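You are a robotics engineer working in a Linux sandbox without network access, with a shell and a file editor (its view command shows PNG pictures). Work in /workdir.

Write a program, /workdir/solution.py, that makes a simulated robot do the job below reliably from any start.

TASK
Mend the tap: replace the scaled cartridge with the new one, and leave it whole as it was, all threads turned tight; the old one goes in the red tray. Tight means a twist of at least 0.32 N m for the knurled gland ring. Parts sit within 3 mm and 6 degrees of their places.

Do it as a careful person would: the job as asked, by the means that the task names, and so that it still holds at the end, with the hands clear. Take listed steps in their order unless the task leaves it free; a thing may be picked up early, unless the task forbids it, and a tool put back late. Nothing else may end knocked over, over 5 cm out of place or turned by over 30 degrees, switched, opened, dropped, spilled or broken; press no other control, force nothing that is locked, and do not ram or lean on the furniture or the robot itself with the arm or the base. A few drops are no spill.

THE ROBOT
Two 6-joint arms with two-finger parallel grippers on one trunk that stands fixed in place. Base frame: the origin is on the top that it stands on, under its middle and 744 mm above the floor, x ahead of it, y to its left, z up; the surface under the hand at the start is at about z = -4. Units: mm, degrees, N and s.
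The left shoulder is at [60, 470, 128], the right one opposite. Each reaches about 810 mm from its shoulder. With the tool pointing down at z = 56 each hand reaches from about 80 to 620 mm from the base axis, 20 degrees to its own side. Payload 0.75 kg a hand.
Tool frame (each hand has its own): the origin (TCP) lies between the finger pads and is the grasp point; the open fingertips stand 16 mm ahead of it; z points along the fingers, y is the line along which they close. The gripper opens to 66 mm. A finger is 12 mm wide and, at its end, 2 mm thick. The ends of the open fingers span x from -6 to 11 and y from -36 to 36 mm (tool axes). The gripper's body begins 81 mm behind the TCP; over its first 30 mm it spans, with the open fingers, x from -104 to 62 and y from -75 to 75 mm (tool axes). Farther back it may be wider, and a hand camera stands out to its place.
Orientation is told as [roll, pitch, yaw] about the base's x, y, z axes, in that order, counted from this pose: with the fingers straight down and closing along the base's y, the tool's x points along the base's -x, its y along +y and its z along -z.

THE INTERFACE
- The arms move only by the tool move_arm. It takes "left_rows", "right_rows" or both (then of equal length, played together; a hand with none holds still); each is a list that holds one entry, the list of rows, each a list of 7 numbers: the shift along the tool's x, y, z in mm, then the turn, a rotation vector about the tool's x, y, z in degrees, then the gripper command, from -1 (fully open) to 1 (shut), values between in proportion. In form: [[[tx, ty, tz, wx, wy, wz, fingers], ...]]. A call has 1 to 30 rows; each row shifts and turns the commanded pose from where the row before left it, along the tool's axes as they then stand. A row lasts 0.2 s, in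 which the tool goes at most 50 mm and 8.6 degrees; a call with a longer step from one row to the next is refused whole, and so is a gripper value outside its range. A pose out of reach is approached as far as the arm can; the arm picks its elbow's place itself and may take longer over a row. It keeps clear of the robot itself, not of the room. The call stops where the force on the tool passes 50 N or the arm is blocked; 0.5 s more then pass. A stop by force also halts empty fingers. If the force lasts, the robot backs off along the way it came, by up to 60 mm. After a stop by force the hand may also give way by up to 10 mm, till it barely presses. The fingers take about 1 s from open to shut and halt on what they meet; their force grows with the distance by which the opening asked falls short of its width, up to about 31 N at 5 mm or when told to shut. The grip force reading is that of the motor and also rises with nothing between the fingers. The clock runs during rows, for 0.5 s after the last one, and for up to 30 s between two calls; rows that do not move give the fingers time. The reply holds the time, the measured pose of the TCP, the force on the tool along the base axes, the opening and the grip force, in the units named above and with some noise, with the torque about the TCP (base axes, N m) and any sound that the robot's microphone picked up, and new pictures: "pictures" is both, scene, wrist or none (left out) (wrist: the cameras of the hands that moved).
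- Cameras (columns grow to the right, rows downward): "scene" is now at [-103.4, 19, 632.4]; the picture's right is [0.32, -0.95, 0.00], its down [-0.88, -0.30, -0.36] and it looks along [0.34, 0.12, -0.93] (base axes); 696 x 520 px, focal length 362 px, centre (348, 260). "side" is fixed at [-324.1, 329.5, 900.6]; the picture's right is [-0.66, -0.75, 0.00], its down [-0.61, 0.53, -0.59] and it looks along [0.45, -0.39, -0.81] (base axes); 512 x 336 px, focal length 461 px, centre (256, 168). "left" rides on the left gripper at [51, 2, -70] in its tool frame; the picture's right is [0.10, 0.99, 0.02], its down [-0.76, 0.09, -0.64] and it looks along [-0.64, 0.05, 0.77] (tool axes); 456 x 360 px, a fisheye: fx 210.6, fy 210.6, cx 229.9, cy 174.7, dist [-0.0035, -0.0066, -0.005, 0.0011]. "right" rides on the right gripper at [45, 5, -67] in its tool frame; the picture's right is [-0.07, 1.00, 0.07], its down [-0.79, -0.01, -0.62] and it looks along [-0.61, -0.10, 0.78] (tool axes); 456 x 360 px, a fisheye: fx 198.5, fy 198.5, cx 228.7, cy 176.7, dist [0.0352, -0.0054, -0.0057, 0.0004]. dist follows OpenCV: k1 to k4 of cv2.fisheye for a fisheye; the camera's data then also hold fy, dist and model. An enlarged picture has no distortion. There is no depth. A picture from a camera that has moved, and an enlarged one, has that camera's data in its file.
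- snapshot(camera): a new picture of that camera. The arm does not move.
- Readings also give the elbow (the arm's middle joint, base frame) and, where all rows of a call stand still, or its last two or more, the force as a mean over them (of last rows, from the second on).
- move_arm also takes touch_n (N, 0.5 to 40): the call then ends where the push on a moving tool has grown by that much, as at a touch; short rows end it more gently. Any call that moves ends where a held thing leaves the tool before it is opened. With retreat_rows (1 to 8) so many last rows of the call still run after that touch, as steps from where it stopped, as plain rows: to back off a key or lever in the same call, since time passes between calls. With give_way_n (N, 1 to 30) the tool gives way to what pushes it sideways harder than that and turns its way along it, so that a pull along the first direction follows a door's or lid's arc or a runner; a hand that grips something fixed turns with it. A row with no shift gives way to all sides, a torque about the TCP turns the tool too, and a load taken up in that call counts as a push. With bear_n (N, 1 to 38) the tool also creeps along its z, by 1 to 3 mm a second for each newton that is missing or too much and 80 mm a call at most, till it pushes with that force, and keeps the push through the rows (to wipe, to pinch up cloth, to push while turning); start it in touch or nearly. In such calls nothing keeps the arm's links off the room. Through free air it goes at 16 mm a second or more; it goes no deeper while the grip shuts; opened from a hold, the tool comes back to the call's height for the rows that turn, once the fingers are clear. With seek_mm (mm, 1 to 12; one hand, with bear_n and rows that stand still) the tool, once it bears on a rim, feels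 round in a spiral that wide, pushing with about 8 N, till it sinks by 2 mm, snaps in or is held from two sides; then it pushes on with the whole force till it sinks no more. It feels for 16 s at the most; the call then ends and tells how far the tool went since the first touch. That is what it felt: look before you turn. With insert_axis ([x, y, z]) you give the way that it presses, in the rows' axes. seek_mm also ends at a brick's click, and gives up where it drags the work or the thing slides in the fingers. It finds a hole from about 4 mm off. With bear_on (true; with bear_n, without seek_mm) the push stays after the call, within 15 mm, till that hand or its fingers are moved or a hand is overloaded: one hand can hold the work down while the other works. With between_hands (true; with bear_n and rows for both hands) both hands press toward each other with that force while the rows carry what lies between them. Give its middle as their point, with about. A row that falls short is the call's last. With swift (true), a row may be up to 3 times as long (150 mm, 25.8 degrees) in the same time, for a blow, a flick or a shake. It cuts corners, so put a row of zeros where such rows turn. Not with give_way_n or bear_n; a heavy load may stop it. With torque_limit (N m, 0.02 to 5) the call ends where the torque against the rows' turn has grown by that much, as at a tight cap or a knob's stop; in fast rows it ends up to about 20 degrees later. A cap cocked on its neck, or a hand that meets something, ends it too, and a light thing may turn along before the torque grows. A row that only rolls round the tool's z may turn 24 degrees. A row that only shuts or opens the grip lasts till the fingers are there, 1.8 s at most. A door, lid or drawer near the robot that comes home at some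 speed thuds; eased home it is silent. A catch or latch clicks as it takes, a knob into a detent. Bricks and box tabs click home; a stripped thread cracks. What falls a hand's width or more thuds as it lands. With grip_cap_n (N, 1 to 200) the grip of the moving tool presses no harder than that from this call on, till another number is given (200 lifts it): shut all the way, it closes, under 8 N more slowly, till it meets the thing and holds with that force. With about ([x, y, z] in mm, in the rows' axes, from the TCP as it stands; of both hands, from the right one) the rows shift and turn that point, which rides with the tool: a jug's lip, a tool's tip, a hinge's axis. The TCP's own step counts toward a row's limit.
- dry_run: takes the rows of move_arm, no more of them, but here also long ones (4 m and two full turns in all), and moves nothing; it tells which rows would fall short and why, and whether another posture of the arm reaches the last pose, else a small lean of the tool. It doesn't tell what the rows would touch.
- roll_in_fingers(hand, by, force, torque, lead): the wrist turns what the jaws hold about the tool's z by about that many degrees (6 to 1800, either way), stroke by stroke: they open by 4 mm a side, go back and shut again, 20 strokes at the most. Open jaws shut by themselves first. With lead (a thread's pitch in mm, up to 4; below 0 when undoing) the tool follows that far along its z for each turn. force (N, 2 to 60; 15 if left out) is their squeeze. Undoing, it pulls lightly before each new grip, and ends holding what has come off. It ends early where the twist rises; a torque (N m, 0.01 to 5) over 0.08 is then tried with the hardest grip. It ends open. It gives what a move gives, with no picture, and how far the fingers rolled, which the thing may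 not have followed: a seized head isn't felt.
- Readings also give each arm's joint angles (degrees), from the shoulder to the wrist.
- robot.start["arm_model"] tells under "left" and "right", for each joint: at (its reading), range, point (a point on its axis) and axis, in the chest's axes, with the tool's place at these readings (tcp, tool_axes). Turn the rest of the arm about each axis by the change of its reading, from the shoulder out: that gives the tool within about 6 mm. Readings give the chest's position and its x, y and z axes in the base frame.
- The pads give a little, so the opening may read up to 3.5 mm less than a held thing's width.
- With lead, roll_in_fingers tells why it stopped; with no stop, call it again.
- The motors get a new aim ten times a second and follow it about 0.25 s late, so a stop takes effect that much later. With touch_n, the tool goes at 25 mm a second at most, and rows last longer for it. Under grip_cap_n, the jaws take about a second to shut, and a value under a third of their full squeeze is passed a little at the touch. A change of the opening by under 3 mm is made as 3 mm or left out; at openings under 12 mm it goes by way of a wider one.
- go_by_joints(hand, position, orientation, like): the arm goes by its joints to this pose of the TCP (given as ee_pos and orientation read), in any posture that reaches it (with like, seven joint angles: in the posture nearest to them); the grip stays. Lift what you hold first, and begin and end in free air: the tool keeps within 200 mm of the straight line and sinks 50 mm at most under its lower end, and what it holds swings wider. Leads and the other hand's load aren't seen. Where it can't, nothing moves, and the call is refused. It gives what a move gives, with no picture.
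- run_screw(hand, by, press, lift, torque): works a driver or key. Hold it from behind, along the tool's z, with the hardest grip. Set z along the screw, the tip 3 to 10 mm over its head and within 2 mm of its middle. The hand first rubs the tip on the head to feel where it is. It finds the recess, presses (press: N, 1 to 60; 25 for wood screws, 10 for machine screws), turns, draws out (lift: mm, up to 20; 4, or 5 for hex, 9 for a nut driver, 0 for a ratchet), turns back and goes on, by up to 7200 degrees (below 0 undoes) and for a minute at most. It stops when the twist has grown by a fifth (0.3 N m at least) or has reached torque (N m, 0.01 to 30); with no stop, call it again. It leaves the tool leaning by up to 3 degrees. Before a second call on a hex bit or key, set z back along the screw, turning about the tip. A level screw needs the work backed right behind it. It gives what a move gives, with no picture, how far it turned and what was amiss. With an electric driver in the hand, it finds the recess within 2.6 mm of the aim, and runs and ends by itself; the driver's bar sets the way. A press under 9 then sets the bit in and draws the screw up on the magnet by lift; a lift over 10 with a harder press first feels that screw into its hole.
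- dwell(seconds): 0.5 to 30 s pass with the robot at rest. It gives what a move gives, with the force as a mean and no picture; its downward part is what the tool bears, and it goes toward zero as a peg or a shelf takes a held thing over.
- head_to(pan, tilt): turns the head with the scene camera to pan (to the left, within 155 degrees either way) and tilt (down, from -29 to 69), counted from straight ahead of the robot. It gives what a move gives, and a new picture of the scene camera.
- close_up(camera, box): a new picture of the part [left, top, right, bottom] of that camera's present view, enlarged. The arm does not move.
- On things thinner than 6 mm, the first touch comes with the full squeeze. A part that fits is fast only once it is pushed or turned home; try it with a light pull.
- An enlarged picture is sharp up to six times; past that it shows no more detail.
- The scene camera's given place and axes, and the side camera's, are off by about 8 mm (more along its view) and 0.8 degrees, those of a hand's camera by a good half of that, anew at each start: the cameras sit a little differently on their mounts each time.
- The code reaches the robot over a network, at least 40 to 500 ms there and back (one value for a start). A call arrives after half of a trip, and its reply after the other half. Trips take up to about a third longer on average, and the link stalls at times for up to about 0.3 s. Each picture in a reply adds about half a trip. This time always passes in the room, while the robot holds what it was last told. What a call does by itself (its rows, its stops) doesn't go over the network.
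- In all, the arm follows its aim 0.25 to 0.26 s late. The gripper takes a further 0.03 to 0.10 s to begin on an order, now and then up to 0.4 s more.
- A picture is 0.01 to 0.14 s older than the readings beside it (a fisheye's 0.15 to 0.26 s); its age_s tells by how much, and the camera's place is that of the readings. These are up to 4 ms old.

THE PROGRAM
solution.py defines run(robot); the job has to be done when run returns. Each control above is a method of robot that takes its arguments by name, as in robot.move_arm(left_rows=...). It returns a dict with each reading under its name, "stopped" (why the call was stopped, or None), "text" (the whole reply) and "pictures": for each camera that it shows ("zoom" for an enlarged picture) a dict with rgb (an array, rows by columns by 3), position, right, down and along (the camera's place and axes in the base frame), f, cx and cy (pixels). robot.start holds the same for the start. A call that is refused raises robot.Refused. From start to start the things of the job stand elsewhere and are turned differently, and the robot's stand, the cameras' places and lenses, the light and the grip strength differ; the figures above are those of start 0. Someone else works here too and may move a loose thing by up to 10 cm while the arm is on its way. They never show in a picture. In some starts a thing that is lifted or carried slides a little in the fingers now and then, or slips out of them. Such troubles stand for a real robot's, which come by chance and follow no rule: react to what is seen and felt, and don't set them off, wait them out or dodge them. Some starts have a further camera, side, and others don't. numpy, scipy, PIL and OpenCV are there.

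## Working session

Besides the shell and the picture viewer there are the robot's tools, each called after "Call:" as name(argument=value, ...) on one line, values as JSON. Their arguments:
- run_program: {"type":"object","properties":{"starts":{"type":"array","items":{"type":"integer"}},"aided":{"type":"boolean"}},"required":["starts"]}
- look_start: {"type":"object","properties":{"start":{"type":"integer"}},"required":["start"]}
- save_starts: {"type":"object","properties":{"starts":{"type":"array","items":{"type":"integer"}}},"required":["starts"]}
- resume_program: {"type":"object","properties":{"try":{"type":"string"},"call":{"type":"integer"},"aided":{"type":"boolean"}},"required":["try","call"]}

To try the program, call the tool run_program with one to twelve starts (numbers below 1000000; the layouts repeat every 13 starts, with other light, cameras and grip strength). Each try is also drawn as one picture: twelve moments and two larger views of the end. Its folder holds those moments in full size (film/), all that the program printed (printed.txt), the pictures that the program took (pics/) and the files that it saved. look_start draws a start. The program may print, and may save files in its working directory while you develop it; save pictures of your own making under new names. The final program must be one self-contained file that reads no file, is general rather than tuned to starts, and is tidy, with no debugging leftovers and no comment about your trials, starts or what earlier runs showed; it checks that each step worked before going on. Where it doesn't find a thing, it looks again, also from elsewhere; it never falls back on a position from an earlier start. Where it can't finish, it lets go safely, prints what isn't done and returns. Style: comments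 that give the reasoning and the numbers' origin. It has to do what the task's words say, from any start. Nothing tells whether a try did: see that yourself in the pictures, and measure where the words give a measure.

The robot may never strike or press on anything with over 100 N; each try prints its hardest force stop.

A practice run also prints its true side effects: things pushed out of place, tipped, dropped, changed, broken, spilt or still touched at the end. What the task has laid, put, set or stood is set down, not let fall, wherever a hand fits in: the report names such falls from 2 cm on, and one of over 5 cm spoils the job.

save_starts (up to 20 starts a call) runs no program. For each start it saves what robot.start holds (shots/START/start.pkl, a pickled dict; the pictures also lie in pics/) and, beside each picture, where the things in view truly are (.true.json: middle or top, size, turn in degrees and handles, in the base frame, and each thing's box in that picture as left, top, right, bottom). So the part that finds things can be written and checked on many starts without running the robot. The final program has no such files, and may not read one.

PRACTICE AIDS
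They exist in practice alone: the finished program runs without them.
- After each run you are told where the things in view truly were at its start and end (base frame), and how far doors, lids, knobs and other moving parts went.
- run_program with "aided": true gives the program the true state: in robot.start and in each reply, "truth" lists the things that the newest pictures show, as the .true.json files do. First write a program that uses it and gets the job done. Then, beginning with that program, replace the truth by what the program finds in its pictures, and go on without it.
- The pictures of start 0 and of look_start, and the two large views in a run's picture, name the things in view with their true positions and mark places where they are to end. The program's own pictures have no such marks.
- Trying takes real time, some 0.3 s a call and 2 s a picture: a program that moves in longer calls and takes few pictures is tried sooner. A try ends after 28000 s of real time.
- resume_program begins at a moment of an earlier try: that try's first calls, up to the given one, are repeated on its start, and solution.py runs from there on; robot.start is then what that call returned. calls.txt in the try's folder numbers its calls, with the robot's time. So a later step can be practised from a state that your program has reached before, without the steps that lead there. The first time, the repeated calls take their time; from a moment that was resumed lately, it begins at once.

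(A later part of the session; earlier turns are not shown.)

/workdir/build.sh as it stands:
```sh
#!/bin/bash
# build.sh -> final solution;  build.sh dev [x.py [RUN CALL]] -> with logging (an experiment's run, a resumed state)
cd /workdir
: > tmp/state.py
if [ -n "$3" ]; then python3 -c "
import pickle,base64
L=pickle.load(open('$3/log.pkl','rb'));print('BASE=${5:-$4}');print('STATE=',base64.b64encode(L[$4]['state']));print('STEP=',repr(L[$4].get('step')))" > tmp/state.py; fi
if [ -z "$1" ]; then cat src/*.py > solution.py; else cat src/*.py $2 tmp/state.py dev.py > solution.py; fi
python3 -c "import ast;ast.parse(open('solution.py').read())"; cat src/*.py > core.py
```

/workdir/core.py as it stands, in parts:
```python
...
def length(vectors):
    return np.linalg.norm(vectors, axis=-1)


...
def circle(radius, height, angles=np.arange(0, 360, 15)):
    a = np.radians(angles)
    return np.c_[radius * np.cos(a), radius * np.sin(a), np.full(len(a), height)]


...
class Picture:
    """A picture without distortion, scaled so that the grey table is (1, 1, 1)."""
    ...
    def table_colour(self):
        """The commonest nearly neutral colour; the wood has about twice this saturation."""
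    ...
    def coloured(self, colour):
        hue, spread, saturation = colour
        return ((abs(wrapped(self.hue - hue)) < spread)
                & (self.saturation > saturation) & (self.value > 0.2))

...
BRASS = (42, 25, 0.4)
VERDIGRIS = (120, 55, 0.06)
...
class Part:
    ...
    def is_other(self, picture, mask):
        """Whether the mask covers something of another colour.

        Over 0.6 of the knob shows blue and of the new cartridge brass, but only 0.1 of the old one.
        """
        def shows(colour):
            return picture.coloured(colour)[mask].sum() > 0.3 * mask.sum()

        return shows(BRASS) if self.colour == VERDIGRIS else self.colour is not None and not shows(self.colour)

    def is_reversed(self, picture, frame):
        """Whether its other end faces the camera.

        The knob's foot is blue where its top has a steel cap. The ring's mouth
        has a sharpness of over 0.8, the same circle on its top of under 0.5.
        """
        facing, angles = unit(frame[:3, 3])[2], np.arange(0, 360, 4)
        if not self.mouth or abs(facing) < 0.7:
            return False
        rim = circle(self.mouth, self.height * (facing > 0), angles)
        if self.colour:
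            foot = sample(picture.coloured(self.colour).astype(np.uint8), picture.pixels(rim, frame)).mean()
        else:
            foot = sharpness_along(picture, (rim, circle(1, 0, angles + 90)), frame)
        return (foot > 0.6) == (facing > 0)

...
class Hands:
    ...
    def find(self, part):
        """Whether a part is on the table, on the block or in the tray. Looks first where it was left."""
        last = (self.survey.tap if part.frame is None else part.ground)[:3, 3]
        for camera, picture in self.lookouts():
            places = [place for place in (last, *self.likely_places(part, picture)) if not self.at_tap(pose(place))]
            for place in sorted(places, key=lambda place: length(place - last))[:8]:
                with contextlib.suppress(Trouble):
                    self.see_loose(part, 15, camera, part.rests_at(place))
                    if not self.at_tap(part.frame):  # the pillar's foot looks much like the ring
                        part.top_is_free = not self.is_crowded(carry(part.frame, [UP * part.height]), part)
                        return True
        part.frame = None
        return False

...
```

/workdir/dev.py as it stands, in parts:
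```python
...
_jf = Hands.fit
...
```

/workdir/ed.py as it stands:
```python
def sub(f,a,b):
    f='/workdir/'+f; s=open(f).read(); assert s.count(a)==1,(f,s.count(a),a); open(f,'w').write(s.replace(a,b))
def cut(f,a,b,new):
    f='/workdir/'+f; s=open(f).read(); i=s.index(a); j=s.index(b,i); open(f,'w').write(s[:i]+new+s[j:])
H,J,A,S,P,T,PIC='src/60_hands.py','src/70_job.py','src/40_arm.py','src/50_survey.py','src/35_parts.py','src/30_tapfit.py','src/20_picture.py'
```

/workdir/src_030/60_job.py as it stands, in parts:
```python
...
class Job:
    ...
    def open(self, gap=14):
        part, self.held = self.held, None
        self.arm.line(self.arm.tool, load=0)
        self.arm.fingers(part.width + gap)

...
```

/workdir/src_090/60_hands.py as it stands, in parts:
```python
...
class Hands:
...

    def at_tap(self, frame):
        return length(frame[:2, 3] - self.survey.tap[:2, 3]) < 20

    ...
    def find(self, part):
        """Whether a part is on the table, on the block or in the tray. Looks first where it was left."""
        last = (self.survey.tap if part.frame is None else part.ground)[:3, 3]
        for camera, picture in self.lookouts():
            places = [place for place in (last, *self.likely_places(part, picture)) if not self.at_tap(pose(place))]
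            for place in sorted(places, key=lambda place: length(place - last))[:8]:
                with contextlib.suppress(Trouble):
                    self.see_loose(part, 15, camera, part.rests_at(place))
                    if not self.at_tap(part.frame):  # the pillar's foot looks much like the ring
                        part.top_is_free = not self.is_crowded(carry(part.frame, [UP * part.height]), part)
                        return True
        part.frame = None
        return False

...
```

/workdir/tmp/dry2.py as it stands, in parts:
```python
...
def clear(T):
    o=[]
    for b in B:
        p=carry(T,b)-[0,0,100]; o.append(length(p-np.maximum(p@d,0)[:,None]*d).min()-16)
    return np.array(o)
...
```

View /workdir/tmp/a.png

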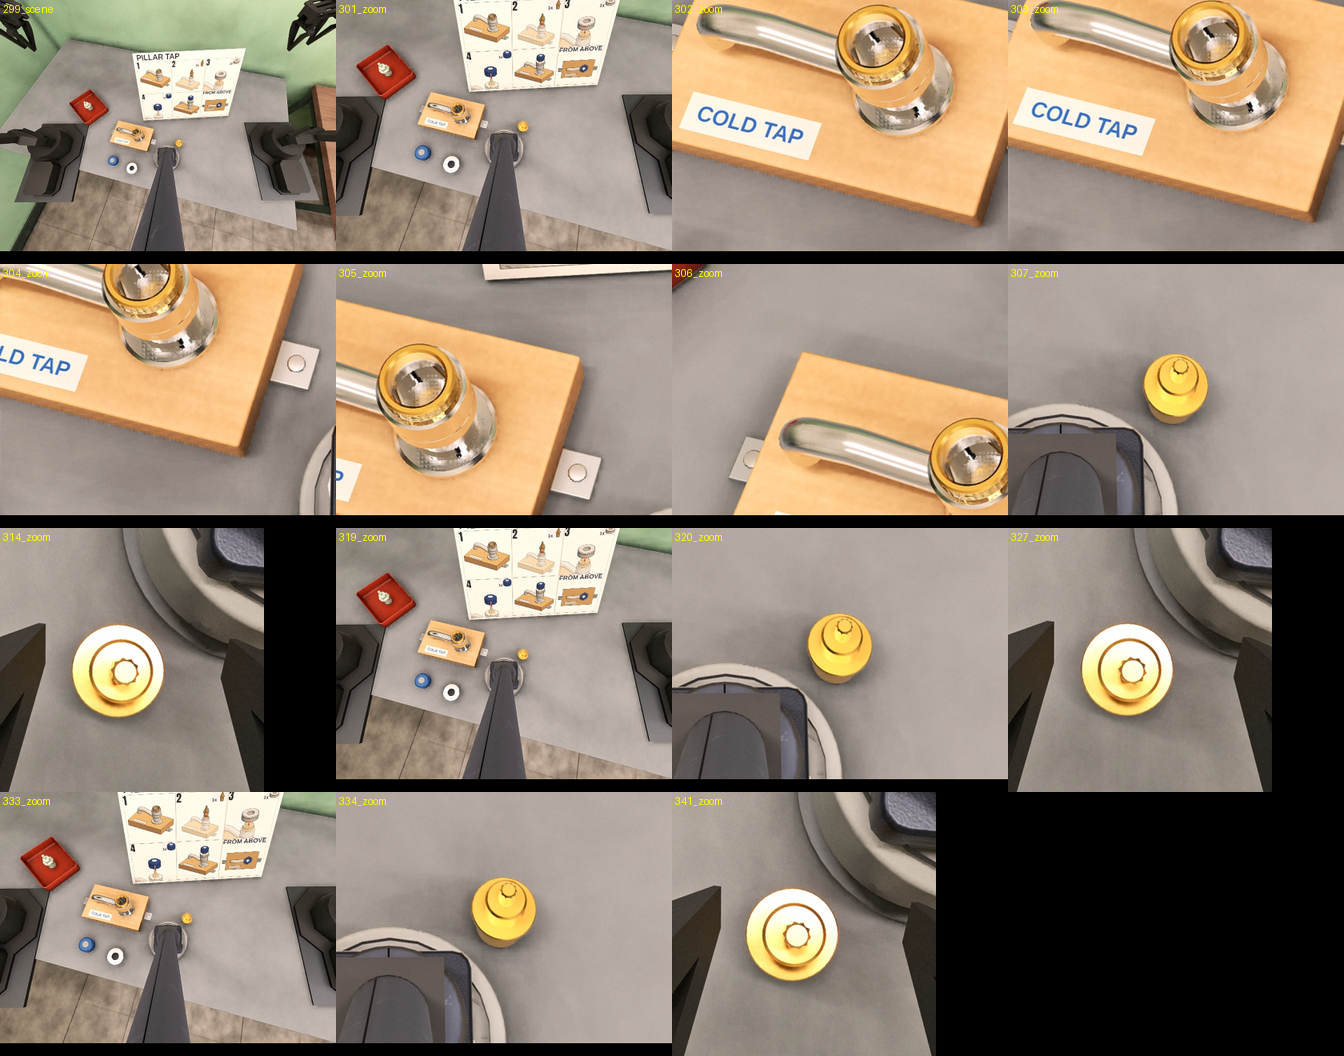

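```bash
cd /workdir && sed -n 1,92p src/20_picture.py && grep -n "def is_twin" -A8 src_078/35_parts.py && grep -n "is_twin" -B3 -A3 src_078/60_hands.py && ls runs/092_start734041/pics/*.png | head -50 | xargs -n1 basename | tr '\n' ' '; python3 pz.py 5 0.65 092_734041 25 62
```

```text
# ---------------------------------------------------------------- pictures

def told_frame(data):
    """A camera's pose as the robot tells it."""
    axes = np.array([data["right"], data["down"], data["along"]]).T
    return pose(data["position"], Rotation.from_matrix(axes).as_matrix())


class Picture:
    """A picture without distortion, scaled so that the grey table is (1, 1, 1)."""

    def __init__(self, data, frame, cast=1.0):
        self.frame = frame
        self.f = data["f"]
        self.centre = np.array([data["cx"], data["cy"]]) - 0.5  # counted in pixel middles
        self.raw = np.float32(data["rgb"] / cast)
        self.rgb = cv2.GaussianBlur(self.raw, (0, 0), 0.8) / self.table_colour()
        self.size = np.array(self.raw.shape[1::-1])
        hsv = cv2.cvtColor(self.rgb, cv2.COLOR_RGB2HSV)
        self.hue, self.saturation, self.value = hsv.transpose(2, 0, 1)

    def table_colour(self):
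        """The commonest nearly neutral colour; the wood has about twice this saturation."""
        colours = cv2.blur(self.raw, (5, 5))[::4, ::4].reshape(-1, 3) + 1
        top = colours.max(1)
        neutral = (top > 65) & (colours.min(1) > 0.73 * top)
        if neutral.sum() < 100:
            return np.full(3, 140, np.float32)
        colours = colours[neutral]
        tints = colours / colours.sum(1, keepdims=True)
        off = length(tints - np.median(tints, axis=0))
        return np.median(colours[off <= np.median(off)], axis=0)

    def pixels(self, points, frame=None):
        """Where points show; `frame` is the camera's pose in their axes."""
        frame = self.frame if frame is None else frame
        seen = (np.asarray(points, float) - frame[:3, 3]) @ frame[:3, :3]
        return seen[..., :2] / np.maximum(seen[..., 2:], 1.0) * self.f + self.centre

    def rays(self, pixels):
        flat = (np.asarray(pixels, float) - self.centre) / self.f
        return flat @ self.frame[:3, :2].T + self.frame[:3, 2]

    def on_level(self, pixels, height):
        rays = self.rays(pixels)
        return self.frame[:3, 3] + rays * (height - self.frame[2, 3]) / rays[..., 2:]

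    def shows(self, pixels, margin=3):
        return ((pixels >= margin) & (pixels <= self.size - 1 - margin)).all(-1)

    def coloured(self, colour):
        hue, spread, saturation = colour
        return ((abs(wrapped(self.hue - hue)) < spread)
                & (self.saturation > saturation) & (self.value > 0.2))

    def grey(self):
        """What looks like the table, be it in shadow."""
        return (self.saturation < 0.2) & (self.value > 0.45)

    def holes(self):
        """What is dark, or up to 40 pixels wide and much darker than a glare round it."""
        return self.value < np.maximum(ndimage.grey_closing(self.value, 41) - 0.6, 0.5)

    def black(self, grow=7):
        """The robot's own parts, with a border."""
        mask = ((self.value < 0.4) & (self.saturation * self.value < 0.1)).astype(np.uint8)
        return cv2.dilate(mask, np.ones((grow, grow), np.uint8))

    def covered(self, solids, frame=None):
        """The mask of convex solids, each given by its points."""
        mask = np.zeros(self.value.shape, np.uint8)
        for points in solids:
            corners = np.clip(self.pixels(points, frame), -9999, 9999).round().astype(np.int32)
            cv2.fillConvexPoly(mask, cv2.convexHull(corners), 1)
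        return mask


def sample(image, pixels):
    """The image's values at an array of pixels, which need not be whole."""
    pixels = np.asarray(pixels, np.float32)
    if not len(pixels):
        return np.zeros(0)
    values = cv2.remap(image, pixels.reshape(len(pixels), -1, 2), None, cv2.INTER_LINEAR,
                       borderMode=cv2.BORDER_REPLICATE)
    return values.reshape(pixels.shape[:-1] + image.shape[2:])


# A model's edges are given as points and directions, such that the inside is
# on the left as the picture shows it. `frame` is the camera's pose in the
# model's axes. An image is either a plane that is greater inside, or in colour.

def line_points(first, last, count):
78:    def is_twin(self, picture, mask):
79-        """Whether the mask covers the other cartridge: 0.6 or more of the new one shows brass, 0.1 of the old."""
80-        brass = picture.coloured(BRASS)[mask].sum() > 0.3 * mask.sum()
81-        return self.colour == (VERDIGRIS if brass else BRASS)
82-
83-    def solids(self):
84-        return [np.vstack([circle(*rim, np.arange(0, 360, 6)) for rim in rims])
85-                for rims in zip(self.profile, self.profile[1:])]
86-
97-            seen = shift_onto(picture, picture.rgb, edges(seen), seen, shifts @ frame[:3, :3], 4)
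98-            seen, _, share = fit_edges(picture, picture.rgb, edges, seen, freedom, (10, 7, 5))
99-            shape = picture.covered(part.solids(), part.pivot @ seen)
100:            if not share or (shape > hidden).sum() < shape.sum() / 3 or part.is_twin(picture, shape > hidden):
101-                continue
102-            sharpness = sharpness_along(picture, edges(seen), seen)
103-            if frame[2, 2] < 0.5 and not part.is_cartridge and min(share, sharpness) < 0.55:
000_left.png 000_right.png 000_scene.png 000_side.png 008_scene.png 009_zoom.png 010_zoom.png 011_zoom.png 015_zoom.png 016_zoom.png 019_zoom.png 024_zoom.png 028_zoom.png 029_zoom.png 033_zoom.png 037_zoom.png 042_zoom.png 043_zoom.png 045_zoom.png 050_zoom.png 051_zoom.png 075_zoom.png 078_zoom.png 081_zoom.png 101_zoom.png 107_zoom.png 108_zoom.png 115_zoom.png 124_zoom.png 136_zoom.png 145_zoom.png 161_zoom.png 170_zoom.png 178_zoom.png 206_zoom.png 210_zoom.png 212_zoom.png 231_scene.png 235_zoom.png 280_zoom.png 283_zoom.png 286_zoom.png 299_scene.png 301_zoom.png 302_zoom.png 303_zoom.png 304_zoom.png 305_zoom.png 306_zoom.png 307_zoom.png 
```

View /workdir/tmp/a.png

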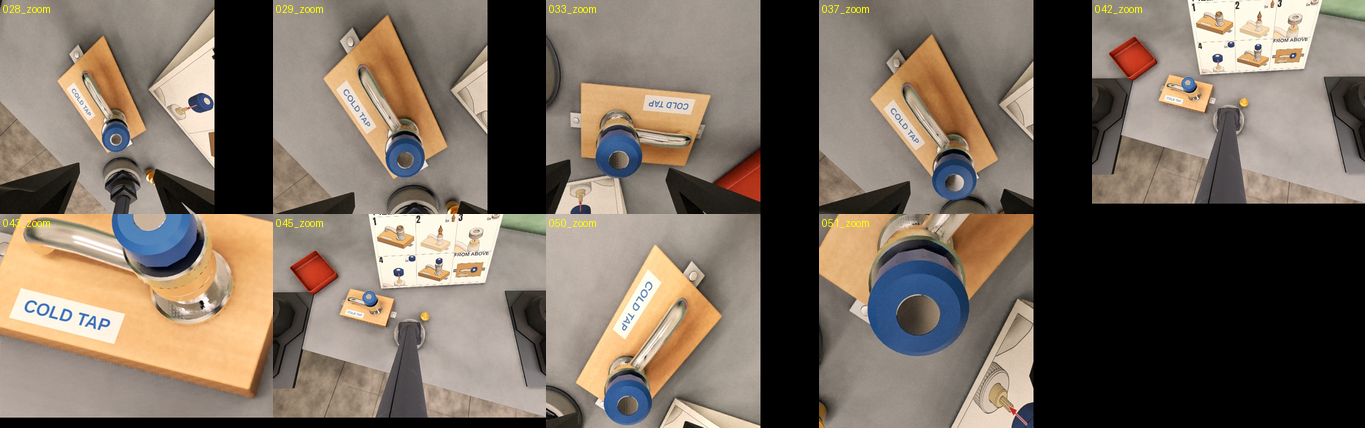

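```bash
cd /workdir && grep -n "BRASS\b.*=\|BLUE.*=\|VERDIGRIS.*=\|WOOD.*=" src/*.py | head; cat src/50_survey.py; cat dev.py; cat off.py; cat x19.py
```

```text
src/30_tapfit.py:15:WOOD = (38, 24, 0.14)
src/30_tapfit.py:16:BLUE = (218, 35, 0.4)
src/30_tapfit.py:17:BRASS = (42, 25, 0.4)
src/30_tapfit.py:18:VERDIGRIS = (120, 55, 0.06)
src/35_parts.py:91:        return shows(BRASS) if self.colour == VERDIGRIS else self.colour is not None and not shows(self.colour)
# ---------------------------------------------------------------- the survey

class Survey:
    """Finds together where the tap is and how the arms and the cameras are off.

    The tap is screwed down, so each picture of its block gives a camera's true
    pose. Joint offsets and a camera's seat on its bracket explain these poses
    to about 0.3 mm and 0.1 degrees.
    """

    # How far each unknown may be off: the tap's x, y, z, yaw and scale (%); a
    # camera's shift and turn in its own axes; an arm's joint offsets.
    SPREADS = {"tap": [50, 50, 7, 30, 3], "scene": [7, 7, 15, 0.7, 0.7, 0.7],
               "left": [5, 5, 9, 0.4, 0.4, 0.4, 0.8, 0.8, 0.8, 3, 2, 2],
               "right": [5, 5, 9, 0.4, 0.4, 0.4, 0.8, 0.8, 0.8, 3, 2, 2]}

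    def __init__(self, robot, arms):
        self.robot, self.arms = robot, arms
        self.first_guess = self.tap = pose(UP * -4.0)  # the table is at about -4
        self.scale, self.scene_seat = 1.0, np.eye(4)
        self.spreads = np.concatenate(list(self.SPREADS.values()))
        self.unknowns = np.zeros(len(self.spreads))
        self.sightings, self.casts = [], {}
        self.head = robot.start["pictures"]["scene"]

    @property
    def table(self):
        return self.tap[2, 3]

    def on_tap(self, points):
        return carry(self.tap, np.asarray(points, float) * self.scale)

    def from_tap(self, frame):
        """A pose in the frame and at the scale of the tap's model."""
        out = inverse(self.tap) @ frame
        out[:3, 3] /= self.scale
        return out

    def adopt(self, unknowns):
        self.unknowns = unknowns
        tap, scene, left, right = np.split(unknowns, [5, 11, 23])
        self.tap = self.first_guess @ pose(tap[:3], turn(UP * tap[3]))
        self.scale = 1 + tap[4] / 100
        self.scene_seat = nudge(scene)
        for arm, own in ((self.arms["left"], left), (self.arms["right"], right)):
            arm.mount, arm.offsets = arm.told_mount @ nudge(own[:6]), own[6:]

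    def camera(self, name, state=None):
        """A camera's true pose, now or in an earlier state of the head or the motors."""
        if name == "scene":
            return (told_frame(self.head) if state is None else state) @ self.scene_seat
        arm = self.arms[name]
        return arm.chain((arm.motors if state is None else state) + arm.offsets)[0] @ arm.mount

    def misses(self, unknowns):
        """How far the unknowns are from zero and the sightings from what they predict, in standard deviations."""
        self.adopt(unknowns)
        out = [unknowns / self.spreads]
        for name, state, seen, weight in self.sightings:
            expected = self.arms[name].mount if state is None else self.from_tap(self.camera(name, state))
            off = expected @ inverse(seen)
            out.append(weight @ np.r_[off[:3, 3], turn_vector(off)])
        return np.concatenate(out)

    def add(self, name, state, fit, doubt):
        """Takes in a fit of edges, if it is good; `doubt` is what the model leaves over."""
        seen, information, share = fit
        if share < 0.7:
            return False
        spread = np.linalg.inv(information) + np.diag(np.repeat(doubt, 3)) ** 2
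        self.sightings.append((name, state, seen, np.linalg.cholesky(np.linalg.inv(spread)).T))
        self.adopt(least_squares(self.misses, self.unknowns, x_scale=self.spreads,
                                 loss="soft_l1", f_scale=3, max_nfev=20, ftol=1e-4).x)
        return True

    def overview(self, pan):
        self.head = self.robot.head_to(pan=pan, tilt=68)["pictures"]["scene"]
        return Picture(self.head, self.camera("scene"))

    def close_up(self, name, points):
        """An enlarged picture that takes in these points."""
        frame = self.camera(name)
        seen = carry(inverse(frame), points)
        flat = np.clip(seen[:, :2] / np.maximum(seen[:, 2:], 1), -1.3, 1.3)
        window = np.array([flat.min(0), flat.max(0)])
        lens = self.head if name == "scene" else self.arms[name].lens
        box = window
        if name != "scene":
            # The robot shows what spans the box's corners once the fisheye's
            # bend (radius = angle, near enough) is taken out.
            box = np.arctan(window)
            for _ in range(12):
                corners = corners_of(*box.T)
                corners = unit(corners) * np.tan(np.minimum(length(corners), 1.3))[:, None]
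                box = box + 0.25 * (window - [corners.min(0), corners.max(0)]).clip(-0.3, 0.3)
        size = np.array(lens["rgb"].shape[1::-1])
        box = box * lens["f"] + [lens["cx"], lens["cy"]]
        low = np.clip(box[0], 0, size - 24)
        high = np.clip(box[1], low + 24, size)
        data = self.robot.close_up(camera=name, box=[int(v) for v in (*low, *high)])["pictures"]["zoom"]
        return Picture(data, frame, self.casts.get(name, 1.0))

    def find_cast(self, name):
        """Finds the colour cast of a camera's close-ups: most of the ground round the tap is the grey table."""
        ground = self.on_tap(grid(*[np.arange(-170, 171, 5)] * 2, [0]))
        picture = self.close_up(name, ground)
        pixels = picture.pixels(ground)
        colours = sample(picture.raw, pixels[picture.shows(pixels) & (sample(picture.black(), pixels) == 0)])
        tint = np.median(unit(colours), axis=0)
        self.casts[name] = tint / tint.mean()

    def sight(self, name, with_knob=False, rough=False):
        """Looks at the block and, if its edges fit, adds what that tells."""
        if name not in self.casts:
            self.find_cast(name)
        margin = 35 if rough else 10
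        outline = [[x, y, z] for x in (BLOCK_X[0] - margin, BLOCK_X[1] + margin)
                   for y in (BLOCK_Y[0] - margin, BLOCK_Y[1] + margin) for z in (0, BLOCK_TOP)]
        picture = self.close_up(name, self.on_tap(np.vstack([outline, PILLAR]) if with_knob else outline))
        guess = self.from_tap(picture.frame)
        if rough:
            guess = aim_at_block(picture, guess)
        reaches = (30, 20, 12, 6, 3) if rough else (12, 6, 3)
        state = told_frame(self.head) if name == "scene" else self.arms[name].motors
        return self.add(name, state, sight_tap(picture, guess, with_knob, reaches, picture.black()), [0.25, 0.1])

    def find_tap(self):
        """Begins the survey with the head's camera, which turns aside for another look if need be."""
        self.sightings, self.casts = [], {}
        for pan in (0, -30, 30):
            for guess in tap_guesses(self.overview(pan), self.table):
                for yaw in (0, 10, -10):
                    self.first_guess = guess @ pose(axes=turn(UP * yaw))
                    self.adopt(np.zeros(len(self.spreads)))
                    if self.sight("scene", with_knob=True, rough=True):
                        if pan:
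                            self.overview(0)
                        return
        raise Trouble("the tap is nowhere to be seen")

    def sight_fingers(self, arm, share):
        picture = self.close_up(arm.side, carry(arm.tool, grid([-20, 25], [-42, 42], [0, 30])))
        fit = sight_fingers(picture, arm.mount, arm.width)
        return fit[2] > share and self.add(arm.side, None, fit, [0.2, 2])




# ---- DEV ONLY
import pickle, time, traceback, io, zlib, base64
LOG = []
OUT = []
SV = []
JOB = []
BASE = globals().get('BASE', 0)
np.set_printoptions(precision=2, suppress=True, linewidth=200)
def say(*a):
    OUT.append(f"[{len(LOG)-1}] " + " ".join(str(round(float(x), 2)) if isinstance(x, (float, np.floating)) else str(x) for x in a))
def truth():
    for e in LOG[::-1]:
        if e['r'].get('truth'):
            return {t['name']: t for t in e['r']['truth'][::-1]}
    return {}
def saytruth():
    if truth(): say('TRUTH', *[f"{n.split()[0]}:{t.get('centre') or t.get('top')} y{t['yaw']:.0f} t{t.get('tilt')}".replace('.0','') for n, t in truth().items() if n not in ('leaflet','red tray')])
class P(pickle.Pickler):
    def persistent_id(s, o):
        if isinstance(o, Spy): return 'robot'
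        if isinstance(o, np.ndarray) and o.size > 50000: return ('a', o.shape)
        if isinstance(o, type) and globals().get(o.__name__) is o and o.__module__ == Spy.__module__: return ('c', o.__name__)
def freeze():
    b = io.BytesIO(); P(b).dump(JOB[0] if JOB else SV[0]); return zlib.compress(b.getvalue())
def thaw(robot):
    class U(pickle.Unpickler):
        def persistent_load(s, p):
            return robot if p == 'robot' else np.zeros(p[1], np.uint8) if p[0] == 'a' else globals()[p[1]]
    o = U(io.BytesIO(zlib.decompress(base64.b64decode(STATE)))).load()
    if isinstance(o, Survey): SV.append(o)
    else: JOB.append(o); SV.append(o.survey)
    return o
def mark(name=''):
    if SV: LOG[-1]['state'] = freeze()
    if name: say('=====', name); LOG[-1]['step'] = name
class Spy:
    def __init__(s, robot):
        s._r = robot; s.start = robot.start; s.Refused = robot.Refused
        LOG.extend([dict(n='none', k={}, r={'pictures': {}})] * BASE)
        LOG.append(dict(n='start', k={}, r=robot.start))
    def __getattr__(s, n):
        def f(**k):
            try: r = getattr(s._r, n)(**k)
            except s.Refused as e:
                say('REFUSED', n, e); raise
            LOG.append(dict(n=n, k=k, r=r))
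            return r
        return f
_note = Arm.note
def note(s, reply):
    _note(s, reply)
    T = s.tool; e = Rotation.from_matrix(T[:3, :3] @ FINGERS_DOWN).as_euler('xyz', degrees=True)
    ex = [l for l in reply['text'].split('\n') if not l.startswith(('left_', 'right_', 'chest', 'head', 'clock', 'left joints', 'right joints', 'stops so far'))]
    say('   ', s.side[0], 't', reply['clock'], T[:3, 3].round(1), e.round(1), 'F', s.force, 'Tz', s.torque[2], 'w', s.width, reply[s.side + '_grasp_force'], *ex)
Arm.note = note
_send = Arm.send
def send(s, *a, **k):
    o = _send(s, *a, **k)
    if not JOB: mark()
    return o
Arm.send = send
_pinit = Picture.__init__
def pinit(s, data, frame, cast=1.0):
    _pinit(s, data, frame, cast); s.index = len(LOG) - 1
    if LOG:
        LOG[-1].update(frame=frame, cast=cast)
        if SV: LOG[-1].update(tap=SV[0].tap, scale=SV[0].scale, tools={k: a.tool for k, a in SV[0].arms.items()}, widths={k: a.width for k, a in SV[0].arms.items()}, told={k: a.told_mount for k, a in SV[0].arms.items()})
Picture.__init__ = pinit
_sinit = Survey.__init__
def sinit(s, *a):
    _sinit(s, *a); SV.append(s)
Survey.__init__ = sinit
_fe = fit_edges
def fit_edges(picture, image, edges_from, frame, *a, **k):
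    o = _fe(picture, image, edges_from, frame, *a, **k)
    d = o[0] @ inverse(frame); who = traceback.extract_stack()[-2].name
    at = [0, 0, 100] if who == 'sight_tap' else [0, 0, 0]
    if who.startswith('sight'): say('   fit', who, 'share', o[2], 'moved', carry(d, at) - at, turn_vector(d))
    LOG[picture.index].setdefault('draw', []).append((picture.pixels(edges_from(o[0])[0], o[0]), o[2]))
    return o
_jf = Hands.fit
def jfit(s, part, guesses, shifts, camera=None):
    frames = [g[0] for g in guesses]; spreads = None if guesses[0][1] in (STANDING, LYING, ON_FACET) else guesses[0][1]
    o = _jf(s, part, guesses, shifts, camera); frame = max(frames, key=lambda f: f[:3, 2] @ o[0][:3, 2]) if not spreads else frames[0]
    d = inverse(frame) @ o[0]; key = {'the old cartridge': 'scaled', 'the new cartridge': 'new'}.get(part.name, part.name.split()[-1])
    t = [t for t in LOG[-1]['r'].get('truth') or [] if key in t['name']]
    say('   SEE', traceback.extract_stack()[-2].name[4:], key, 'share', o[1], 'moved', d[:3, 3], turn_vector(d)[:2], 'centre', carry(o[0], UP * part.height / 2).round(1), 'tilt %.1f' % np.degrees(np.arccos(min(1, o[0][2, 2]))), *[(t['centre'], t['tilt']) for t in t])
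    LOG[-1]['see'] = (part.name, frame, o[0], o[1], list(spreads or STANDING), s.arm.side)
    return o
Hands.fit = jfit
_fi = Hands.feel_in
def fi(s, *a):
    n = len(LOG)
    try: _fi(s, *a)
    finally: say('FEEL', s.held.name, s.height(), len(LOG) - n)
Hands.feel_in = fi
_succeeds = succeeds
def succeeds(robot, job, step):
    names = [s.__name__ for _, s in STEPS] + ['withdraw']
    if names.index(step.__name__) < names.index(globals().get('STEP') or names[0]): return True
    def wrapped_step(job):
        mark(step.__name__)
        try: step(job)
        except Trouble as e:
            say('TROUBLE', e, [f.name for f in traceback.extract_tb(e.__traceback__)][1:5]); print(len(LOG) - 1, step.__name__, end=' '); raise
        finally: saytruth()
    return _succeeds(robot, job, wrapped_step)
_jinit = Hands.__init__
def jinit(s, robot):
    if 'STATE' in globals():
        s.__dict__.update(thaw(robot).__dict__); JOB.clear()
        if hasattr(s, 'knob'):
            for k, p in zip(('knob', 'ring', 'old', 'new'), parts_at(s.survey.scale)):
                o = getattr(s, k); p.frame = o.frame; setattr(s, k, p)
                if s.held is o: s.held = p
        s.parts = (s.knob, s.ring, s.old, s.new) if hasattr(s, 'knob') else ()
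        for a in s.arms.values(): a.__dict__.setdefault('last_sound', '')
        s.__dict__.setdefault('snags', []); s.__dict__.setdefault('tray', None)
        if 'patch' in globals(): patch(s, robot)
    else: _jinit(s, robot)
    JOB.append(s)
Hands.__init__ = jinit
TRIES = globals().get('DEVTRIES', 6)
_run = run
def run(robot):
    t0 = time.process_time()
    try: _run(Spy(robot))
    except Exception:
        say(traceback.format_exc()); print(traceback.format_exc().strip().split('\n')[-1][-150:], [l for l in OUT if '=====' in l][-1:])
    finally:
        if SV: say('survey', SV[0].tap[:3, 3], SV[0].scale * 100, *np.split(SV[0].unknowns, [5, 11, 17, 23, 29])[1:])
        say('cpu', time.process_time() - t0)
        open('out.txt', 'w').write('\n'.join(OUT) + '\n'); pickle.dump(LOG, open('log.pkl', 'wb'))
_ir = Part.is_reversed
def ir(s, picture, frame):
    o = _ir(s, picture, frame)
    facing, angles = unit(frame[:3, 3])[2], np.arange(0, 360, 4)
    if s.mouth and abs(facing) > 0.7 and len(LOG[-1].setdefault('mouth', [])) < 2:
        rim = circle(s.mouth, s.height * (facing > 0), angles)
        v = sample(picture.coloured(s.colour).astype(np.uint8), picture.pixels(rim, frame)).mean() if s.colour else sharpness_along(picture, (rim, circle(1, 0, angles + 90)), frame)
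        LOG[-1]['mouth'].append((s.name, facing, v)); say('   mouth facing', facing, 'sharp', v, o)
    return o
Part.is_reversed = ir
import glob,pickle,sys,types,numpy as np,core
from core import *
np.set_printoptions(precision=2,suppress=True,linewidth=200)
C={}
def trial(spec,change=None):
    run,i=spec.split(':');d=glob.glob('runs/'+run.replace('_','_start'))[0]
    if d not in C: C[d]=pickle.load(open(d+'/log.pkl','rb'))
    e=C[d][int(i)];name,f0,f1=e['see'][:3];cam=e['k']['camera']
    part=[p for p in parts_at(e['scale']) if p.name==name][0]
    if change: change(part)
    h=Hands.__new__(Hands);pic=Picture(e['r']['pictures']['zoom'],e['frame'],e.get('cast',1.))
    h.survey=types.SimpleNamespace(close_up=lambda *a:pic,tap=e['tap'],scale=e['scale'])
    sd=e['see'][5];h.arm=types.SimpleNamespace(side=sd,tool=e['tools'][sd],width=e['widths'][sd])
    c=carry(f1,UP*part.height/2);c[2]=e['tap'][2,3]
    out=[];f=Hands.fit
    def fit(*a,**k):
        o=f(h,*a,**k);out.append(round(float(o[1]),2));return o
    h.fit=fit
    try: h.see_loose(part,12,cam,part.rests_at(c))
    except Trouble: return spec,out,'FAIL'
    return spec,out,'tilt %d dir %d'%(np.degrees(np.arccos(np.clip(part.frame[2,2],-1,1))),bearing(part.frame[:3,2])*part.lies),carry(part.frame,UP*part.height/2).round(1)
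if __name__=='__main__':
    for s in sys.argv[1:]:
        for i in s.split(':')[1].split(','): print(*trial(s.split(':')[0]+':'+i))
DEVTRIES = 8
```

```bash
cd /workdir && cat > gl.py <<'EOF'
from core import *
import json
d='runs/092_start734041/pics/'
def load(n):
    j=json.load(open(d+n+'.json')); j['rgb']=cv2.imread(d+n+'.png')[:,:,::-1].copy(); return j
for n in ('314_zoom','327_zoom','307_zoom','043_zoom','301_zoom'):
    j=load(n); p=Picture(j,np.eye(4)); print(n,j['rgb'].shape,p.table_colour())
    H,W=p.value.shape
    c={'314_zoom':(118/264,143/264,44/264),'327_zoom':(119/264,141/264,44/264),'307_zoom':(167/336,122/251,30/336),'043_zoom':(.6,.7,.05),'301_zoom':(187/336,126/251,4/336)}[n]
    m=np.zeros((H,W),np.uint8); cv2.circle(m,(int(c[0]*W),int(c[1]*H)),int(c[2]*W),1,-1); m=m>0
    print('  brass',p.coloured(BRASS)[m].mean().round(2),'hue',np.percentile(p.hue[m],[5,25,50,75,95]).round(),'sat',np.percentile(p.saturation[m],[5,25,50,75,95]).round(2))
    raw=j['rgb'][m]
    for name,k in (('min<245',raw.min(1)<245),('G<250',raw[:,1]<250),('max<250',raw.max(1)<250)):
        print('   ',name,k.mean().round(2),p.coloured(BRASS)[m][k].mean().round(2) if k.any() else None)
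EOF
python3 gl.py
```

```text
314_zoom (456, 456, 3) [149.4  140.28 131.32]
  brass 0.27 hue [ 34.  55.  76. 201. 212.] sat [0.06 0.12 0.21 0.42 0.73]
    min<245 0.74 0.37
    G<250 0.36 0.76
    max<250 0.18 0.87
327_zoom (456, 456, 3) [148.52    139.45999 130.52   ]
  brass 0.29 hue [ 34.  54.  74. 189. 212.] sat [0.06 0.11 0.23 0.43 0.74]
    min<245 0.77 0.38
    G<250 0.4 0.73
    max<250 0.17 0.88
307_zoom (520, 696, 3) [179.88 169.36 162.  ]
  brass 1.0 hue [39. 44. 49. 54. 59.] sat [0.55 0.59 0.61 0.64 0.74]
    min<245 1.0 1.0
    G<250 1.0 1.0
    max<250 0.16 1.0
043_zoom (520, 696, 3) [159.92 148.16 140.04]
  brass 0.42 hue [35. 35. 36. 37. 38.] sat [0.34 0.37 0.39 0.41 0.44]
    min<245 1.0 0.42
    G<250 1.0 0.42
    max<250 0.34 0.9
301_zoom (520, 696, 3) [177.36 166.6  159.32]
  brass 1.0 hue [39. 43. 47. 50. 58.] sat [0.54 0.61 0.64 0.67 0.72]
    min<245 1.0 1.0
    G<250 0.98 1.0
    max<250 0.34 1.0
```

```bash
cd /workdir && cat > e1.py <<'EOF'
from ed import *
cut(P,'''        Over 0.6 of the knob shows blue and of the new''','''    def is_reversed''','''        Glare aside, over 0.6 of the knob shows blue and of the new cartridge brass; of the old one only 0.1 does.
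        """
        if self.colour == VERDIGRIS:
            return picture.coloured(BRASS)[mask].sum() > 0.3 * mask.sum()
        return self.colour is not None and picture.coloured(self.colour)[mask].sum() <= 0.3 * (mask > picture.glare).sum()

''')
sub(P,"return self.colour is not None and picture.coloured(self.colour)[mask].sum() <= 0.3 * (mask > picture.glare).sum()","return self.colour and picture.coloured(self.colour)[mask].sum() <= 0.3 * (mask > picture.glare).sum()")
sub(PIC,'''        self.rgb = cv2.GaussianBlur(self.raw''','''        self.glare = data["rgb"][..., 1] >= 250  # overexposed, so that its colour is lost
        self.rgb = cv2.GaussianBlur(self.raw''')
sub(H,'''            for place in sorted(places, key=lambda place: length(place - last))[:8]:
''','''            places = sorted(places, key=lambda place: length(place - last))[:8]
            # Where the hand has come in vain there may be a mere likeness, so those places come last.
            for place in sorted(places, key=lambda place: sum(length((snag - place)[:2]) < 50 for snag in self.snags)):
''')
s=open('dev.py').read()
if 'SHARP' not in s:
    s+='''
SHARP = []
_sa = sharpness_along
def sharpness_along(*a):
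    o = _sa(*a)
    if traceback.extract_stack()[-2].name == 'fit': SHARP.append(o)
    return o
'''
    s=s.replace("    o = _jf(s, part, guesses, shifts, camera);","    SHARP.clear(); o = _jf(s, part, guesses, shifts, camera);").replace("key, 'share', o[1], 'moved', d[:3, 3]","key, camera or 'hand', 'share', o[1], 'sharp', max(SHARP + [0.]), 'moved', d[:3, 3]")
    open('dev.py','w').write(s)
EOF
python3 e1.py && ./build.sh dev x19.py && awk 'length>120' core.py; ls runs/*/log.pkl | wc -l
```

```text
71
```

Call:
run_program(starts=[734041], aided=true)

```text
start 734041: the program ran to its end; ended at 704 s after 494 calls; force stops 0; side effects: none; picture: runs/093_start734041/film.png
truly, at the start (base frame, mm): new cartridge middle [63.0, -52.0, 26.0], turned -111.0 degrees; knurled gland ring middle [93.0, 119.0, 92.0], turned -154.0 degrees; blue tap knob middle [93.0, 119.0, 122.0], turned -105.0 degrees; scaled cartridge middle [93.0, 119.0, 93.0], turned -105.0 degrees; red tray top [248.0, 371.0, -1.0], turned -137.0 degrees; red tray middle [248.0, 371.0, 11.0], turned -137.0 degrees
truly, at the end (base frame, mm): new cartridge middle [93.0, 118.0, 93.0], turned 164.0 degrees; knurled gland ring middle [93.0, 119.0, 90.0], turned 80.0 degrees; blue tap knob middle [93.0, 119.0, 122.0], turned -113.0 degrees; scaled cartridge middle [246.0, 368.0, 30.0], turned 61.0 degrees; red tray top [249.0, 370.0, -1.0], turned -137.0 degrees; red tray middle [249.0, 370.0, 11.0], turned -137.0 degrees; leaflet middle [283.0, -86.0, 122.0], turned -87.0 degrees
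The tap is mended.
```

```bash
cd /workdir && grep "SEE" runs/093_start734041/out.txt | tr -s ' ' | grep "loose" | cut -c1-190
```

```text
[36] SEE loose new scene share 0.5 sharp 0.57 moved [ 0.37 -3.54 0.56] [-0.24 -1.19] centre [ 77.5 138.7 38.6] tilt 80.8 ([63.0, -52.0, 26.0], 0)
[278] SEE loose new scene share 0.39 sharp 0.66 moved [ 1.99 -32.01 16.66] [-4.36 0.09] centre [106.8 121.3 38.6] tilt 82.1 ([63.0, -52.0, 26.0], 0)
[279] SEE loose new scene share 0.34 sharp 0.66 moved [-1.34 19.81 -6.87] [-5.94 0.23] centre [ 93.4 122.1 38.7] tilt 82.2 ([63.0, -52.0, 26.0], 0)
[280] SEE loose new scene share 0.39 sharp 0.66 moved [ -4.76 3.23 -33.08] [-4.1 0.07] centre [ 92.9 122.6 38.5] tilt 82.1 ([63.0, -52.0, 26.0], 0)
[281] SEE loose new scene share 0.37 sharp 0.67 moved [ -1.85 -28.44 -13.8 ] [3.64 0.08] centre [101.6 117.2 38.3] tilt 82.1 ([63.0, -52.0, 26.0], 0)
[282] SEE loose new scene share 0.16 sharp 0.42 moved [ 1.08 -15.27 8.6 ] [ 6.06 -0.01] centre [130.7 189.1 38.6] tilt 81.9 ([63.0, -52.0, 26.0], 0)
[283] SEE loose new scene share 0.73 sharp 0.91 moved [-1.52 0.34 -0.41] [-0.01 -0.04] centre [ 68.3 -53.2 28.2] tilt 0.0 ([63.0, -52.0, 26.0], 0)
[289] SEE loose new hand share 0.95 sharp 0.99 moved [ 2.57 -1.98 -1.65] [-0.13 -0.26] centre [ 70.8 -55.1 27. ] tilt 0.3 ([63.0, -52.0, 26.0], 0)
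[291] SEE loose new hand share 0.91 sharp 0.98 moved [ 0.32 0.01 -1.81] [-0.08 -0.3 ] centre [ 70.9 -55. 26.8] tilt 0.3 ([63.0, -52.0, 26.0], 0)
[294] SEE loose new hand share 0.94 sharp 0.99 moved [ 0.33 0.25 -1.64] [-0.12 -0.22] centre [ 71.1 -54.7 27. ] tilt 0.3 ([63.0, -52.0, 26.0], 0)
[346] SEE loose ring scene share 0.58 sharp 0.83 moved [-2.14 -1.56 -1.65] [-0.12 0.06] centre [-32.1 134.5 4.7] tilt 0.1 ([-38.0, 137.0, 3.0], 0)
[352] SEE loose ring hand share 0.74 sharp 0.88 moved [-1.44 -0.16 -2.96] [-0.3 0.22] centre [-31.2 135.5 3.3] tilt 0.4 ([-38.0, 137.0, 3.0], 0)
[354] SEE loose ring hand share 0.84 sharp 0.92 moved [-0.1 -0.26 -2.7 ] [-0.24 0.2 ] centre [-31.3 135.7 3.6] tilt 0.3 ([-38.0, 137.0, 3.0], 0)
[357] SEE loose ring hand share 0.86 sharp 0.94 moved [-0.41 0.84 -2.83] [-0.21 -0.15] centre [-30.4 135.4 3.5] tilt 0.3 ([-38.0, 137.0, 3.0], 0)
[441] SEE loose knob scene share 0.74 sharp 0.84 moved [-2.3 -2.59 1.34] [-0.06 0.11] centre [ -0.3 215.4 11.5] tilt 0.1 ([-5.0, 219.0, 7.0], 0)
[447] SEE loose knob hand share 0.83 sharp 0.83 moved [-2.69 0.57 -0.8 ] [-0.01 0.27] centre [ 0.9 217.8 9.4] tilt 0.3 ([-5.0, 219.0, 7.0], 0)
[449] SEE loose knob hand share 0.79 sharp 0.85 moved [ 0.41 0.4 -0.9 ] [0.11 0.17] centre [ 1.2 217.3 9.3] tilt 0.2 ([-5.0, 219.0, 7.0], 0)
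[452] SEE loose knob hand share 0.77 sharp 0.85 moved [-0.29 0.29 -1.4 ] [0.04 0.48] centre [ 1.5 217.5 8.8] tilt 0.5 ([-5.0, 219.0, 7.0], 0)
```

```bash
cd /workdir && cat > e1.py <<'EOF'
from ed import *
sub(H,'''    def at_tap(self, frame):
        return length(frame[:2, 3] - self.survey.tap[:2, 3]) < 20''','''    def at_tap(self, frame, within=20):
        return length(frame[:2, 3] - self.survey.tap[:2, 3]) < within''')
sub(H,"if not self.at_tap(part.frame):  # the pillar's foot looks much like the ring","if not self.at_tap(part.ground, 30):  # any nearer, it is the pillar that looks like the part")
EOF
python3 e1.py && ./build.sh && awk 'length>120' solution.py; cp solution.py final_094.py && rm -rf src_094 && cp -r src src_094 && grep -n "def find" -A18 src/60_hands.py | head -24; grep -n "def is_other" -A10 src/35_parts.py
```

```text
186:    def find(self, part):
187-        """Whether a part is on the table, on the block or in the tray. Looks first where it was left."""
188-        last = (self.survey.tap if part.frame is None else part.ground)[:3, 3]
189-        for camera, picture in self.lookouts():
190-            places = [place for place in (last, *self.likely_places(part, picture)) if not self.at_tap(pose(place))]
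191-            places = sorted(places, key=lambda place: length(place - last))[:8]
192-            # Where the hand has come in vain there may be a mere likeness, so those places come last.
193-            for place in sorted(places, key=lambda place: sum(length((snag - place)[:2]) < 50 for snag in self.snags)):
194-                with contextlib.suppress(Trouble):
195-                    self.see_loose(part, 15, camera, part.rests_at(place))
196-                    if not self.at_tap(part.ground, 30):  # any nearer, it is the pillar that looks like the part
197-                        part.top_is_free = not self.is_crowded(carry(part.frame, [UP * part.height]), part)
198-                        return True
199-        part.frame = None
200-        return False
201-
202-    def free_spots(self, arms, reach):
203-        """Places on the bare table within `reach` of these arms' shoulders, the roomiest first."""
204-        picture = self.table_view()
83:    def is_other(self, picture, mask):
84-        """Whether the mask covers something of another colour.
85-
86-        Glare aside, over 0.6 of the knob shows blue and of the new cartridge brass; of the old one only 0.1 does.
87-        """
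88-        if self.colour == VERDIGRIS:
89-            return picture.coloured(BRASS)[mask].sum() > 0.3 * mask.sum()
90-        return self.colour and picture.coloured(self.colour)[mask].sum() <= 0.3 * (mask > picture.glare).sum()
91-
92-    def is_reversed(self, picture, frame):
93-        """Whether its other end faces the camera.
```

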